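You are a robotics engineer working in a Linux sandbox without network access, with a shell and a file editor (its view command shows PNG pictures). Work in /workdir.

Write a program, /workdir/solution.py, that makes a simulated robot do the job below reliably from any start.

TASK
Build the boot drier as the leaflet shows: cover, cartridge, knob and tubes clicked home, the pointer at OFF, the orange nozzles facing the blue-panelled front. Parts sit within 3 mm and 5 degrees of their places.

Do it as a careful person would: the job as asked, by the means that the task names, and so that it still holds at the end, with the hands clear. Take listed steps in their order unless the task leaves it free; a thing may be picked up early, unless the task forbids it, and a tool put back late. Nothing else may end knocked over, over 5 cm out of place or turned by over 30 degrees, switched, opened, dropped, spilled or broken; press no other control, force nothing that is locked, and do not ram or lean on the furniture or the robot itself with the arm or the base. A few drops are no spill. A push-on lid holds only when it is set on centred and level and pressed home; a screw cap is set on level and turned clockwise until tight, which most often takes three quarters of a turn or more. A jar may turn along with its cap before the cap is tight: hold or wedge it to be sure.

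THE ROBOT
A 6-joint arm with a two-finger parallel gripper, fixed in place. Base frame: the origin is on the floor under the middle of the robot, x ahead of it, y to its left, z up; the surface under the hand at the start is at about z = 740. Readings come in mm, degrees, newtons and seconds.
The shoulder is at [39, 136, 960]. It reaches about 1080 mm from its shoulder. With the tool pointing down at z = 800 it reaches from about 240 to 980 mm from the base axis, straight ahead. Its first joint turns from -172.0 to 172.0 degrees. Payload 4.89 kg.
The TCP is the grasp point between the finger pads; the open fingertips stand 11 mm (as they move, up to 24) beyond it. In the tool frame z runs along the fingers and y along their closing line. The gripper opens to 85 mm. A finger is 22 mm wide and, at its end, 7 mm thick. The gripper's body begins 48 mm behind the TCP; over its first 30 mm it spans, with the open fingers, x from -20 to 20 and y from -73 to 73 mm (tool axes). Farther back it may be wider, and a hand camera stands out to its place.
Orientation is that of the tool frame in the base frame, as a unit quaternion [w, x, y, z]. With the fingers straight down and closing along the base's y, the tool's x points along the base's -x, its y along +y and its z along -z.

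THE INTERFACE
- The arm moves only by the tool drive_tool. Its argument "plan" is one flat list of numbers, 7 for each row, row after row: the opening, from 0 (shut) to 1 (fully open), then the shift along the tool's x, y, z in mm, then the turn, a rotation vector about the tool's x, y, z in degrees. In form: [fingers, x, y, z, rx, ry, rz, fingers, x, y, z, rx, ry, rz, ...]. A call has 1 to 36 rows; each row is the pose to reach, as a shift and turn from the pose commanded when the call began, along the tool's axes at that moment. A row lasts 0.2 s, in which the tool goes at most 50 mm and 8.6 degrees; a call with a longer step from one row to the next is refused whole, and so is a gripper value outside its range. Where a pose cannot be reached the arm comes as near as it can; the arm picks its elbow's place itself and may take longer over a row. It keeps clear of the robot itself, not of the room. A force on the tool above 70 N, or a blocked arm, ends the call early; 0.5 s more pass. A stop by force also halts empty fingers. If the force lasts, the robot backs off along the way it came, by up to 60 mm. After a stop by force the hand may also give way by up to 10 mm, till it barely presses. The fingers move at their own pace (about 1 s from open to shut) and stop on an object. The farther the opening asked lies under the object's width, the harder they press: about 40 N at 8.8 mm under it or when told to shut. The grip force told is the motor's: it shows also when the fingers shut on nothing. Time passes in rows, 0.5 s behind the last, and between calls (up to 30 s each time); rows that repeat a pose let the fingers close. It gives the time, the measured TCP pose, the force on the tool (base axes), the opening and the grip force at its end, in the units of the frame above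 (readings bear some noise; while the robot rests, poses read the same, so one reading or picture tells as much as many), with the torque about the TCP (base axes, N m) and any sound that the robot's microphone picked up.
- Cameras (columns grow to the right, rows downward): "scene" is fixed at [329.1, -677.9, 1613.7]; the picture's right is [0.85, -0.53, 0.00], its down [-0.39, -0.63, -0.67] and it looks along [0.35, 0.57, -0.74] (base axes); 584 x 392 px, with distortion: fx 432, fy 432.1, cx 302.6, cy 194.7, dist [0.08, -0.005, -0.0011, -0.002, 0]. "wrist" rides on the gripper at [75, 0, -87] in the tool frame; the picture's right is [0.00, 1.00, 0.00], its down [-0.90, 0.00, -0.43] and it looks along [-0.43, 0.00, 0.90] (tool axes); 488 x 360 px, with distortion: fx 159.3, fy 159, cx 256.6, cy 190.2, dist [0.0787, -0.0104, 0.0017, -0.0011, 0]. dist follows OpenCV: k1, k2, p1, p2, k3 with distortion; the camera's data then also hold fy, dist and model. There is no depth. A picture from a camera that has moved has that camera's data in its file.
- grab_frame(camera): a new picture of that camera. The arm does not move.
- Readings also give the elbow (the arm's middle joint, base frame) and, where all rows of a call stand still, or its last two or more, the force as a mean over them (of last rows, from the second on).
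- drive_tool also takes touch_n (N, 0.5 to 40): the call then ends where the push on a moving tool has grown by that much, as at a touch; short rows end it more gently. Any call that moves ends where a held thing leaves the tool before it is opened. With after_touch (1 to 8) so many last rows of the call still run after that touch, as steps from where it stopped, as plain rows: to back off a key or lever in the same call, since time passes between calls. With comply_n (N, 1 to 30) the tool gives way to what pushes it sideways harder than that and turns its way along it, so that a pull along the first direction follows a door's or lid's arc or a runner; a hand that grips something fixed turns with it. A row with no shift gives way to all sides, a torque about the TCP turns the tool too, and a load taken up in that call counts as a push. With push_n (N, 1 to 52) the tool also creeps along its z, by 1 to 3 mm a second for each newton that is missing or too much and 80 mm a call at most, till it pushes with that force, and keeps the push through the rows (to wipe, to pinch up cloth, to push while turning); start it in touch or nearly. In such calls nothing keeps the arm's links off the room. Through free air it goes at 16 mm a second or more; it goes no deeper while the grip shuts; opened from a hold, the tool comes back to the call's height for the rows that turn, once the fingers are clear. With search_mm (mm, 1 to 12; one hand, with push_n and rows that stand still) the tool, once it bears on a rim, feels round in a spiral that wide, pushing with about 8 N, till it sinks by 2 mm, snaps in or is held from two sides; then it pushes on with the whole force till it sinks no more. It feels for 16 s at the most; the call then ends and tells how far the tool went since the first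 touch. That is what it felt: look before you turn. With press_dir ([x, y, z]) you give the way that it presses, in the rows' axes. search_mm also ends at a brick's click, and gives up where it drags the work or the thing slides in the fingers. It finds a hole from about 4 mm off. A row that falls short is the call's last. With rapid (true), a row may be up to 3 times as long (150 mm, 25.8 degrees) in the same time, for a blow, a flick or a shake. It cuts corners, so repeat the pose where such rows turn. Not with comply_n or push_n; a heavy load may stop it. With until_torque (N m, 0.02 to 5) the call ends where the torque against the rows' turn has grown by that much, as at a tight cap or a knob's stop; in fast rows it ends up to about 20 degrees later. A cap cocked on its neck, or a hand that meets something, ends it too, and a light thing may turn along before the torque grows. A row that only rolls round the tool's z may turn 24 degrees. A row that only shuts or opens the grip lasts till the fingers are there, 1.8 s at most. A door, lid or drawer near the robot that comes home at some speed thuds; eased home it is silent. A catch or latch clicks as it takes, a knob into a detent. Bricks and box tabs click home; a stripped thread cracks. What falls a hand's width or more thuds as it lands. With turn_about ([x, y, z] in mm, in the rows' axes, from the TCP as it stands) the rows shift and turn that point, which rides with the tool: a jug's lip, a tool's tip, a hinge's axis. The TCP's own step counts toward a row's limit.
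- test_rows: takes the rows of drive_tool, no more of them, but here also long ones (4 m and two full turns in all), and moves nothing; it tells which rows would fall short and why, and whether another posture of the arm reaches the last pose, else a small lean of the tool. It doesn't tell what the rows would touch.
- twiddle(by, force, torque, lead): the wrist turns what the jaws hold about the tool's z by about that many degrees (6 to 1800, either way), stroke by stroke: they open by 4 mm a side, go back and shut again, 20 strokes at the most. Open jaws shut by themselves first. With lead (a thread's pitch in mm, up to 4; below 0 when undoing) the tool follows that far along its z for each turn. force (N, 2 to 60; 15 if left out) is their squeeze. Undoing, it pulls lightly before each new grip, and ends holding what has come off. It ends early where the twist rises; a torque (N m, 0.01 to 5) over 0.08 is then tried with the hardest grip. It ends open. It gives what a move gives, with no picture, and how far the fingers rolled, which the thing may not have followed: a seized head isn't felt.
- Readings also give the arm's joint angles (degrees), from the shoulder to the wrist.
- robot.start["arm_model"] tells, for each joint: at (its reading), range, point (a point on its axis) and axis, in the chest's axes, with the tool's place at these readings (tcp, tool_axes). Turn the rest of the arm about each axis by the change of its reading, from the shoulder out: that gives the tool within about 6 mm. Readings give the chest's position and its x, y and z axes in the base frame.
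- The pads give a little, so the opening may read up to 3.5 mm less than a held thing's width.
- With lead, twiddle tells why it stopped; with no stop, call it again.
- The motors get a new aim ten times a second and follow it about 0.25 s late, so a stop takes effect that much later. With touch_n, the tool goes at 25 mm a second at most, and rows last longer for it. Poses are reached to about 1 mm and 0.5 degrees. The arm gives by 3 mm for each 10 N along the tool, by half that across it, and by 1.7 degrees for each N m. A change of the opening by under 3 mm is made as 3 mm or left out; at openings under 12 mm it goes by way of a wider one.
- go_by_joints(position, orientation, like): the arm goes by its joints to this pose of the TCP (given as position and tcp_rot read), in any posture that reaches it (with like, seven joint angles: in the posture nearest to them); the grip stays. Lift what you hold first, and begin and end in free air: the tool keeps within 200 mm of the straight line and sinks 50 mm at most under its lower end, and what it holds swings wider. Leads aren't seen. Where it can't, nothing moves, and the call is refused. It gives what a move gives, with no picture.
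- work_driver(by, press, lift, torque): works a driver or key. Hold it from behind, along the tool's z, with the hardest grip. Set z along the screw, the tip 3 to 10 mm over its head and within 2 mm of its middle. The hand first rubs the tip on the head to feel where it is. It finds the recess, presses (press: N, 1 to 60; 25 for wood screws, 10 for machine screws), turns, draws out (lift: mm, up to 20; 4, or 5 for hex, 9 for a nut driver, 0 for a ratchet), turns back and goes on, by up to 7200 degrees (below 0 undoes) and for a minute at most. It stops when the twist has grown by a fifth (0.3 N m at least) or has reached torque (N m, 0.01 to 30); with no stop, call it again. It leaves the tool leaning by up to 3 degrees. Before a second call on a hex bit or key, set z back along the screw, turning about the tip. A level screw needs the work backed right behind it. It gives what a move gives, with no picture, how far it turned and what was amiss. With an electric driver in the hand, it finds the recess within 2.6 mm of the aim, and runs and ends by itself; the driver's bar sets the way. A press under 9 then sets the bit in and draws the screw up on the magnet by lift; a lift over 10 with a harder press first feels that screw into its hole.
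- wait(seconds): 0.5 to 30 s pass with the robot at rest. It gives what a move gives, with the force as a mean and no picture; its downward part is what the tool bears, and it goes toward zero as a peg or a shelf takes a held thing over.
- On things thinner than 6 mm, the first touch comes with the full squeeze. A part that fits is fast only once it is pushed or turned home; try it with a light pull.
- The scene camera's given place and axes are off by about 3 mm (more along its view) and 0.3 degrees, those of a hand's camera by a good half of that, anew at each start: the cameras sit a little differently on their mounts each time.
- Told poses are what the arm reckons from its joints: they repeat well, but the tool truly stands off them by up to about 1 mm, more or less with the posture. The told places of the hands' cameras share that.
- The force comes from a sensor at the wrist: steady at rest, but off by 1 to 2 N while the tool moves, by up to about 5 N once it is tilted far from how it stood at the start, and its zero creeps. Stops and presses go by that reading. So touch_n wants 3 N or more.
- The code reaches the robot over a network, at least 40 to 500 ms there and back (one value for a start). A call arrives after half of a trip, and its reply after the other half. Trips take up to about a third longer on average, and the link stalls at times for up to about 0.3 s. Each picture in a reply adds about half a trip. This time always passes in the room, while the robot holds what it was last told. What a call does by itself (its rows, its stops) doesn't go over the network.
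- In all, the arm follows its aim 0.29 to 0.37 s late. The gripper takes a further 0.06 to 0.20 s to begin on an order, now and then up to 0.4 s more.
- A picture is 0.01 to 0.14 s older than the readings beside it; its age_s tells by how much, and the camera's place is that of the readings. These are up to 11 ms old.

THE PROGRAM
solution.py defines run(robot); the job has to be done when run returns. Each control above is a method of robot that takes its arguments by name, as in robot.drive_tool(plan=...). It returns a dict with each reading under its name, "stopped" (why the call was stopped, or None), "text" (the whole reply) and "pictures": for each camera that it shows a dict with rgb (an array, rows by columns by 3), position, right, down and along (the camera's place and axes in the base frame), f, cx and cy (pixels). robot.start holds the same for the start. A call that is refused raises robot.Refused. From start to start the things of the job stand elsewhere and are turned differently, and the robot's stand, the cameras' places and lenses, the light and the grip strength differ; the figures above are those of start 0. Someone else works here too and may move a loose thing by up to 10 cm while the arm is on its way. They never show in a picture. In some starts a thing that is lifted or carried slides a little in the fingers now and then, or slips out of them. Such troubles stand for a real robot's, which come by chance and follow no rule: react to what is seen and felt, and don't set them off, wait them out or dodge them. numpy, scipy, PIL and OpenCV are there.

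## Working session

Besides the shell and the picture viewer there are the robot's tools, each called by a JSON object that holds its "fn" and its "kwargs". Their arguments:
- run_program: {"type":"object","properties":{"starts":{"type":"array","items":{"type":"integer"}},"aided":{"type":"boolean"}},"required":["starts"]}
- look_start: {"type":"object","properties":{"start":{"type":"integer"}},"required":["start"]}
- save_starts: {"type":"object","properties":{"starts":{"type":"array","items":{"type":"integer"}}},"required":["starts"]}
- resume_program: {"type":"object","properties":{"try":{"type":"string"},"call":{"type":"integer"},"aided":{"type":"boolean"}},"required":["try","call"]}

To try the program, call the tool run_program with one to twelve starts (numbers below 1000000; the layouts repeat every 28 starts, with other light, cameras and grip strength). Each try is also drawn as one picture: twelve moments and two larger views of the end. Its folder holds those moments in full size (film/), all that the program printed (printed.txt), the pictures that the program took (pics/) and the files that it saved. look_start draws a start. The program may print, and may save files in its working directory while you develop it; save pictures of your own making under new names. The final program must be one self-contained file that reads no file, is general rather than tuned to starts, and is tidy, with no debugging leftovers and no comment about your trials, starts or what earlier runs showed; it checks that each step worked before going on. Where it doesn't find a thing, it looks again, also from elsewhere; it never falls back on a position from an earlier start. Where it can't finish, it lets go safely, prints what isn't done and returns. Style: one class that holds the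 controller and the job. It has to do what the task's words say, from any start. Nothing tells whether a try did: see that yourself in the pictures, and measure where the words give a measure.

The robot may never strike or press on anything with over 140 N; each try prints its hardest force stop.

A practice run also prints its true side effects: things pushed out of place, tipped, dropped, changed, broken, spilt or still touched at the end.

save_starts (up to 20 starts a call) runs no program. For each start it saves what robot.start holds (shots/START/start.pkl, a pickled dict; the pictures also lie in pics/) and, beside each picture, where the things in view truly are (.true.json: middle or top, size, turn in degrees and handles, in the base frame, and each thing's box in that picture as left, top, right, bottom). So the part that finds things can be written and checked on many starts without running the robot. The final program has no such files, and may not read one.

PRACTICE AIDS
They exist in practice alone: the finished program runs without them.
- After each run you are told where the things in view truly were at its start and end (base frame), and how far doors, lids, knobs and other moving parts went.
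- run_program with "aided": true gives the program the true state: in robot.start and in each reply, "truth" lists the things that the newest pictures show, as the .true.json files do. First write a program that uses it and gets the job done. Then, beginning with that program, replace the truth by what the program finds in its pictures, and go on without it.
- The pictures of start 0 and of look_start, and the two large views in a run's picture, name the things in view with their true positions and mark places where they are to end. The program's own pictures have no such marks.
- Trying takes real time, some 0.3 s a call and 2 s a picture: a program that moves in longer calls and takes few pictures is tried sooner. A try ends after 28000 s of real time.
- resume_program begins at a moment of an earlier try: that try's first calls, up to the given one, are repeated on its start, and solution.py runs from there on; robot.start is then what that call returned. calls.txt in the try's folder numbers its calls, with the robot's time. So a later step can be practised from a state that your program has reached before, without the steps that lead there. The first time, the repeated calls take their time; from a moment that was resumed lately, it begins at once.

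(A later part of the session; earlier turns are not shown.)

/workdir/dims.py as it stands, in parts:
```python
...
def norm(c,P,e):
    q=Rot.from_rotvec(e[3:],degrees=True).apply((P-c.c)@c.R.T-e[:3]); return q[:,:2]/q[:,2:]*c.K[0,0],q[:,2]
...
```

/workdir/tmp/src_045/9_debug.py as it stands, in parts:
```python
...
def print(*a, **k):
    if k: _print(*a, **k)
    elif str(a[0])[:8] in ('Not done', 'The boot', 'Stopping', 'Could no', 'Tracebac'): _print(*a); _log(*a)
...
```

View /workdir/runs/045_start182/film.png

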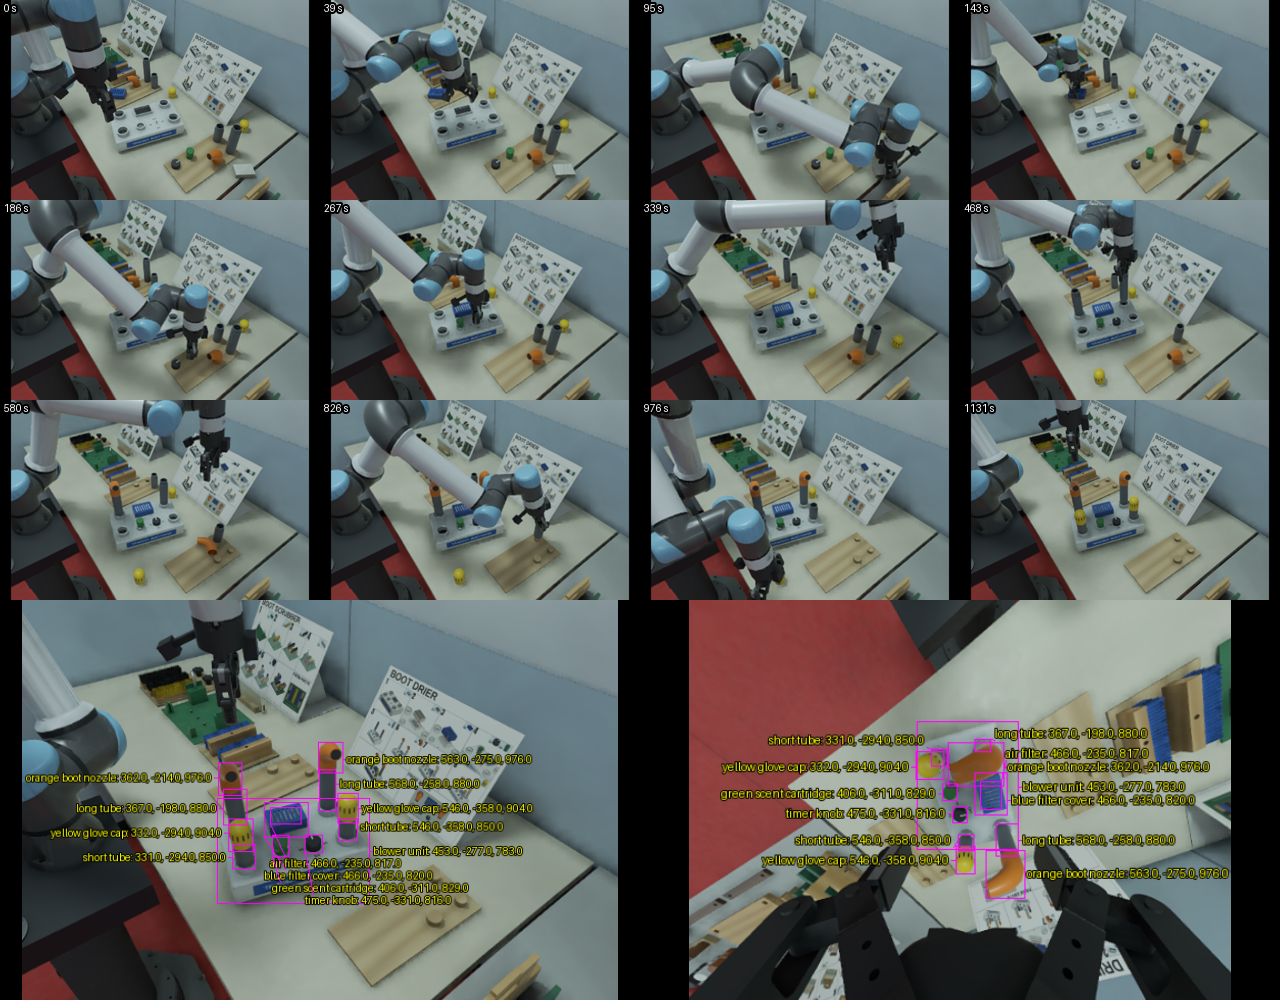

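```bash
cd /workdir; cat > /tmp/check045.py <<'EOF'
import numpy as np
# unit, 2 nozzles, 2 caps, filter, 2 long, 2 short, cover, cartridge, knob : x, y, z, turn  (from "truly, at the end")
E = {
182: [(453,-277,783,-17),(362,-214,976,-16),(563,-275,976,-17),(546,-358,904,0),(332,-294,904,0),(466,-235,817,164),(367,-198,880,0),(568,-258,880,0),(546,-358,850,0),(331,-294,850,0),(466,-235,820,-16),(406,-311,829,0),(475,-331,816,-18)],
136: [(566,-251,783,-90),(599,-146,976,-89),(600,-355,976,-90),(514,-140,904,0),(516,-364,904,0),(610,-251,817,91),(617,-146,880,0),(618,-356,880,0),(514,-140,850,0),(516,-364,850,0),(610,-251,820,91),(520,-216,829,0),(521,-288,816,-90)],
137: [(526,-107,783,176),(628,-148,976,178),(418,-135,976,179),(417,-49,904,0),(640,-64,904,0),(522,-152,817,176),(627,-165,880,0),(418,-151,880,0),(641,-64,850,0),(417,-49,850,0),(523,-151,820,-4),(565,-64,829,0),(493,-59,816,175)],
138: [(556,-208,783,7),(448,-187,976,7),(656,-160,976,6),(674,-243,904,0),(452,-272,904,0),(551,-164,817,7),(446,-170,880,0),(654,-143,880,0),(674,-244,850,0),(452,-272,850,0),(551,-164,820,-173),(526,-257,829,0),(598,-248,816,7)],
139: [(491,-155,783,-2),(388,-117,976,-2),(597,-124,976,-4),(378,-201,904,0),(602,-210,904,0),(492,-111,817,178),(388,-100,880,0),(598,-107,880,0),(601,-210,850,0),(377,-201,850,0),(493,-111,820,-3),(454,-199,829,0),(525,-202,816,-4)],
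140: [(551,-159,783,177),(445,-188,976,177),(654,-198,976,178),(665,-114,904,0),(442,-103,904,0),(549,-203,817,-3),(444,-205,880,0),(654,-215,880,0),(665,-113,850,0),(441,-103,850,0),(549,-203,820,177),(589,-115,829,0),(517,-111,816,178)],
141: [(516,-500,783,-134),(614,-449,976,-134),(467,-599,976,-134),(558,-385,904,0),(402,-545,904,0),(548,-531,817,46),(626,-461,880,0),(479,-611,880,0),(558,-385,850,0),(401,-545,850,0),(547,-531,820,-134),(508,-442,829,0),(458,-494,816,-134)],
142: [(496,-286,783,-163),(607,-287,976,-163),(406,-351,976,-163),(588,-204,904,0),(373,-271,904,0),(509,-329,817,-162),(611,-304,880,0),(411,-367,880,0),(587,-204,850,0),(374,-272,850,0),(509,-329,820,-163),(516,-232,829,0),(448,-253,816,-163)],
143: [(644,-303,783,-90),(679,-199,976,-91),(678,-408,976,-90),(594,-191,904,0),(592,-415,904,0),(688,-303,817,-90),(696,-199,880,0),(695,-409,880,0),(594,-191,850,0),(593,-415,850,0),(688,-303,820,90),(598,-267,829,0),(598,-339,816,-89)],
144: [(539,-194,783,177),(432,-222,976,177),(642,-234,976,177),(654,-150,904,0),(430,-137,904,0),(537,-238,817,-3),(431,-239,880,0),(641,-251,880,0),(654,-150,850,0),(430,-137,850,0),(536,-238,820,176),(578,-150,829,0),(506,-146,816,177)],
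145: [(532,-165,783,177),(424,-193,976,178),(635,-206,976,176),(646,-122,904,0),(423,-109,904,0),(530,-210,817,-3),(424,-211,880,0),(634,-223,880,0),(647,-121,850,0),(423,-108,850,0),(529,-210,820,177),(570,-122,829,0),(499,-118,816,177)],
146: [(579,-242,783,-180),(474,-277,976,180),(684,-276,976,180),(691,-191,904,0),(467,-192,904,0),(579,-286,817,0),(474,-294,880,0),(684,-293,880,0),(691,-191,850,0),(467,-192,850,0),(579,-286,820,-180),(615,-196,829,0),(543,-196,816,179)],
}
names = "nozzle nozzle cap cap filter long long short short cover cartridge knob".split()
want = dict(nozzle=(105,35,976), cap=(112,-50,904), filter=(0,45,817), long=(105,52,880), short=(112,-50,850),
            cover=(0,45,820), cartridge=(-36,-45,829), knob=(36,-45,816))
for s, rows in E.items():
    u = np.array(rows[0], float); a = np.radians(u[3])
    R = np.array([[np.cos(a), -np.sin(a)], [np.sin(a), np.cos(a)]])
    d, t = [], []
    for n, r in zip(names, rows[1:]):
        p = (np.array(r[:2]) - u[:2]) @ R
        if n in ("nozzle", "cap", "long", "short"): p[0] = abs(p[0])
        d.append(np.linalg.norm(np.r_[p, r[2]] - want[n]))
        if n in ("nozzle", "knob"): t.append(abs((r[3] - u[3] + 180) % 360 - 180))
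        if n in ("filter", "cover"): t.append(abs((r[3] - u[3] + 90) % 180 - 90))
    print(s, "worst place %.1f mm (%s), worst turn %.0f deg" % (max(d), names[int(np.argmax(d))], max(t)))
EOF
python3 /tmp/check045.py; echo; head -30 runs/045_start138/calls.txt | cut -c1-200; grep -n -i -E "force|stop" runs/045_start138/calls.txt | cut -c1-200 | head
```

```text
182 worst place 2.1 mm (cap), worst turn 1 deg
136 worst place 2.2 mm (cap), worst turn 1 deg
137 worst place 1.5 mm (cap), worst turn 3 deg
138 worst place 1.3 mm (cap), worst turn 1 deg
139 worst place 1.4 mm (cap), worst turn 2 deg
140 worst place 2.0 mm (short), worst turn 1 deg
141 worst place 1.6 mm (long), worst turn 0 deg
142 worst place 2.1 mm (short), worst turn 1 deg
143 worst place 2.0 mm (cap), worst turn 1 deg
144 worst place 1.5 mm (long), worst turn 1 deg
145 worst place 2.0 mm (nozzle), worst turn 1 deg
146 worst place 1.0 mm (knob), worst turn 1 deg

1 2.0 s drive_tool
2 3.9 s drive_tool
3 4.0 s grab_frame
4 6.3 s drive_tool
5 6.5 s grab_frame
6 8.8 s drive_tool
7 8.9 s grab_frame
8 11.2 s drive_tool
9 11.4 s grab_frame
10 14.1 s drive_tool
11 16.3 s drive_tool
12 16.4 s grab_frame
13 19.1 s drive_tool
14 19.3 s grab_frame
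15 22.0 s drive_tool
16 23.2 s drive_tool
17 23.4 s grab_frame
18 26.1 s drive_tool
19 26.2 s grab_frame
20 31.3 s drive_tool
21 39.3 s drive_tool
22 39.4 s grab_frame
23 43.6 s drive_tool
24 43.8 s grab_frame
25 47.9 s drive_tool
26 49.3 s drive_tool
27 49.5 s grab_frame
28 81.0 s drive_tool
29 83.2 s drive_tool
30 89.0 s drive_tool
```

```bash
cd /workdir; grep -n -i -E "open\(|pickle|truth|debug|imwrite|np\.save|np\.load|start [0-9]|trial run|run 0|layout" solution.py; echo "--- classes"; grep -n "^class " solution.py; echo "--- comments"; grep -n "#" solution.py | cut -c1-150; wc -l solution.py
```

```text
--- classes
978:class BootDrier:
--- comments
18:# ---------------------------------------------------------------- poses and solids
96:# ---------------------------------------------------------------- the hand
98:OPEN = 85.0           # the widest opening
99:PLAY = 16.0           # how much wider than a part the fingers open round it
100:PAD_BALLS = 24        # how many of the hand's balls fill the finger pads
137:# ---------------------------------------------------------------- the kit
251:BOARD = 8.0           # thickness of the boards that the parts come on
252:TABLE_DEPTH = 800.0   # from the table's front edge to the wall
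254:# The blower unit's frame: the origin lies on the table under its middle, y points to its back, where OFF is.
255:# Parts in their places are turned as the unit is.
267:# The leaflet's steps: the part, where it goes, the height of its foot there, how deep it is plugged in,
268:# and how far it is left to slide down by itself because its seat has no room for the fingers.
281:# ---------------------------------------------------------------- pictures
283:# Hues as (log red/green, log blue/green), with the table's top as neutral.
365:            else:  # white
423:# ---------------------------------------------------------------- fitting shapes to pictures
599:    if kind.name == "filter" and abs(seen.pose[2, 2]) > 0.9:  # the empty tray has the same outline, but is dark
666:# ---------------------------------------------------------------- finding things
876:# ---------------------------------------------------------------- the arm
962:# ---------------------------------------------------------------- the job
964:GUARD = 10.0          # N: the touch that ends a move towards things
965:PRESSES = 34, 43, 52  # N: a part that clicks is pressed no harder than it needs
966:HOVER = 22.0          # height of a carried part over its place while both are looked at
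967:HOPELESS = 70.0       # effort beyond which a pose is not tried
968:SURE = 0.4            # least score of a fit that is believed
969:CERTAIN = 0.65        # least score of a fit that overrules what was seen at its place before
970:ATTEMPTS = 16         # per step of the leaflet
988:        self.opening = OPEN                     # as asked of the fingers
989:        self.white = np.ones(3)                 # the table's colour in the hand camera
990:        self.mount = np.eye(4)                  # that camera's true pose, from its told one
994:        self.bearing = 0.0                      # of the working area, from the robot
996:        self.fixtures = []                      # solids that stay: leaflet, pegs, wall and robot
997:        self.clutter = cKDTree([SHOULDER])      # points on other people's things
999:        self.spots = np.zeros((0, 3))           # bare table: x, y and the room round it
1002:        self.loose = []                         # parts that are known and not yet fixed
1004:        self.seated = None                      # the loose part that stands in its seat
1007:        self.last_seen = None                   # where a lost part was
1008:        self.ghosts = []                        # solids that may be there
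1009:        self.decoys = []                        # places where a part was looked for in vain
1010:        self.mishaps = []                       # tool poses that went wrong in this step
1014:    # ------------------------------------------------------------ moving
1101:    # ------------------------------------------------------------ room to move
1224:    # ------------------------------------------------------------ looking
1490:    # ------------------------------------------------------------ handling
1798 solution.py
```

View /workdir/runs/045_start138/film.png

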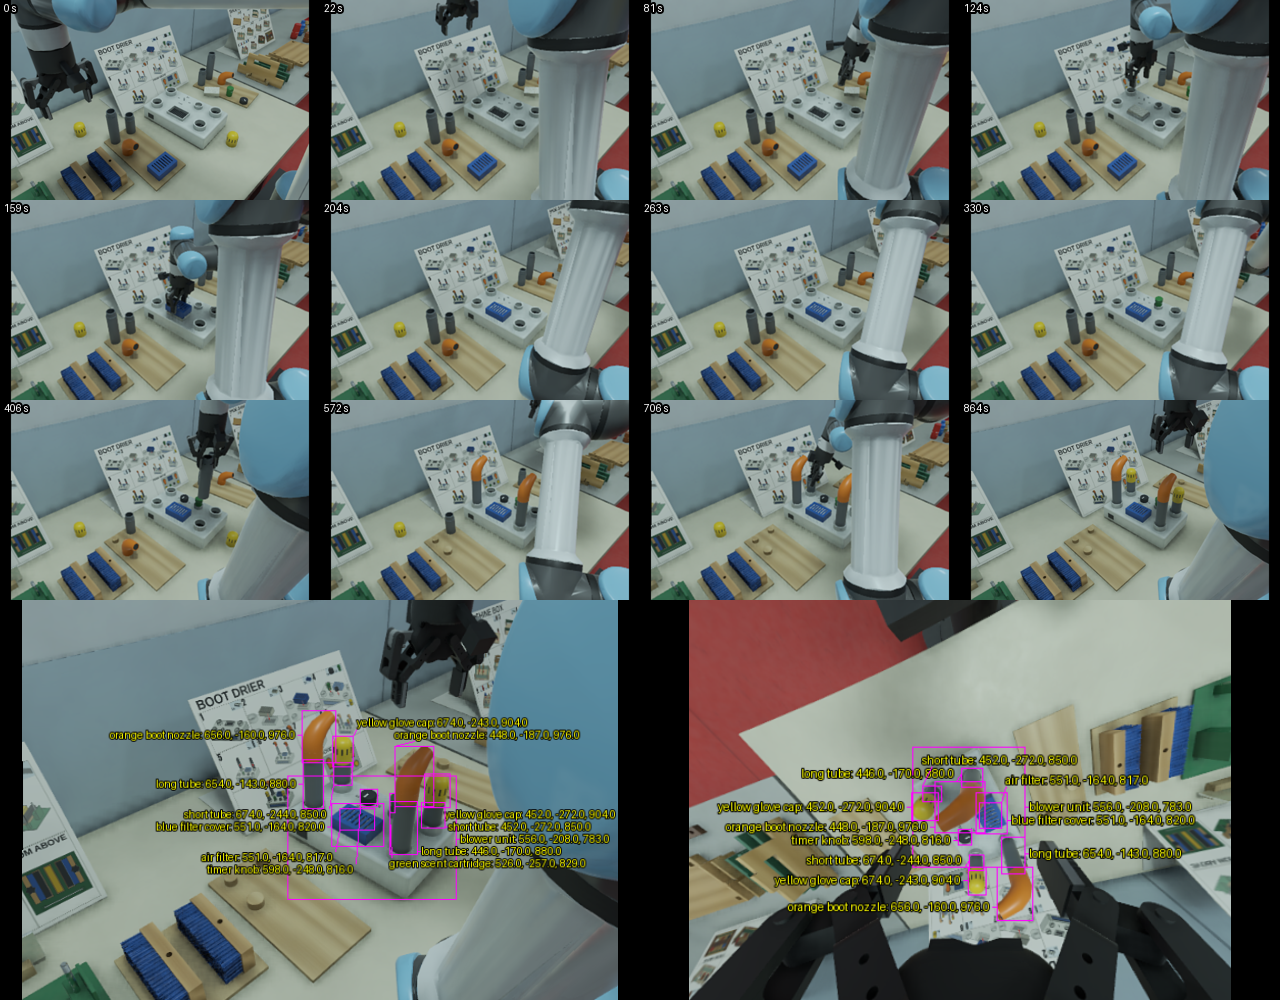

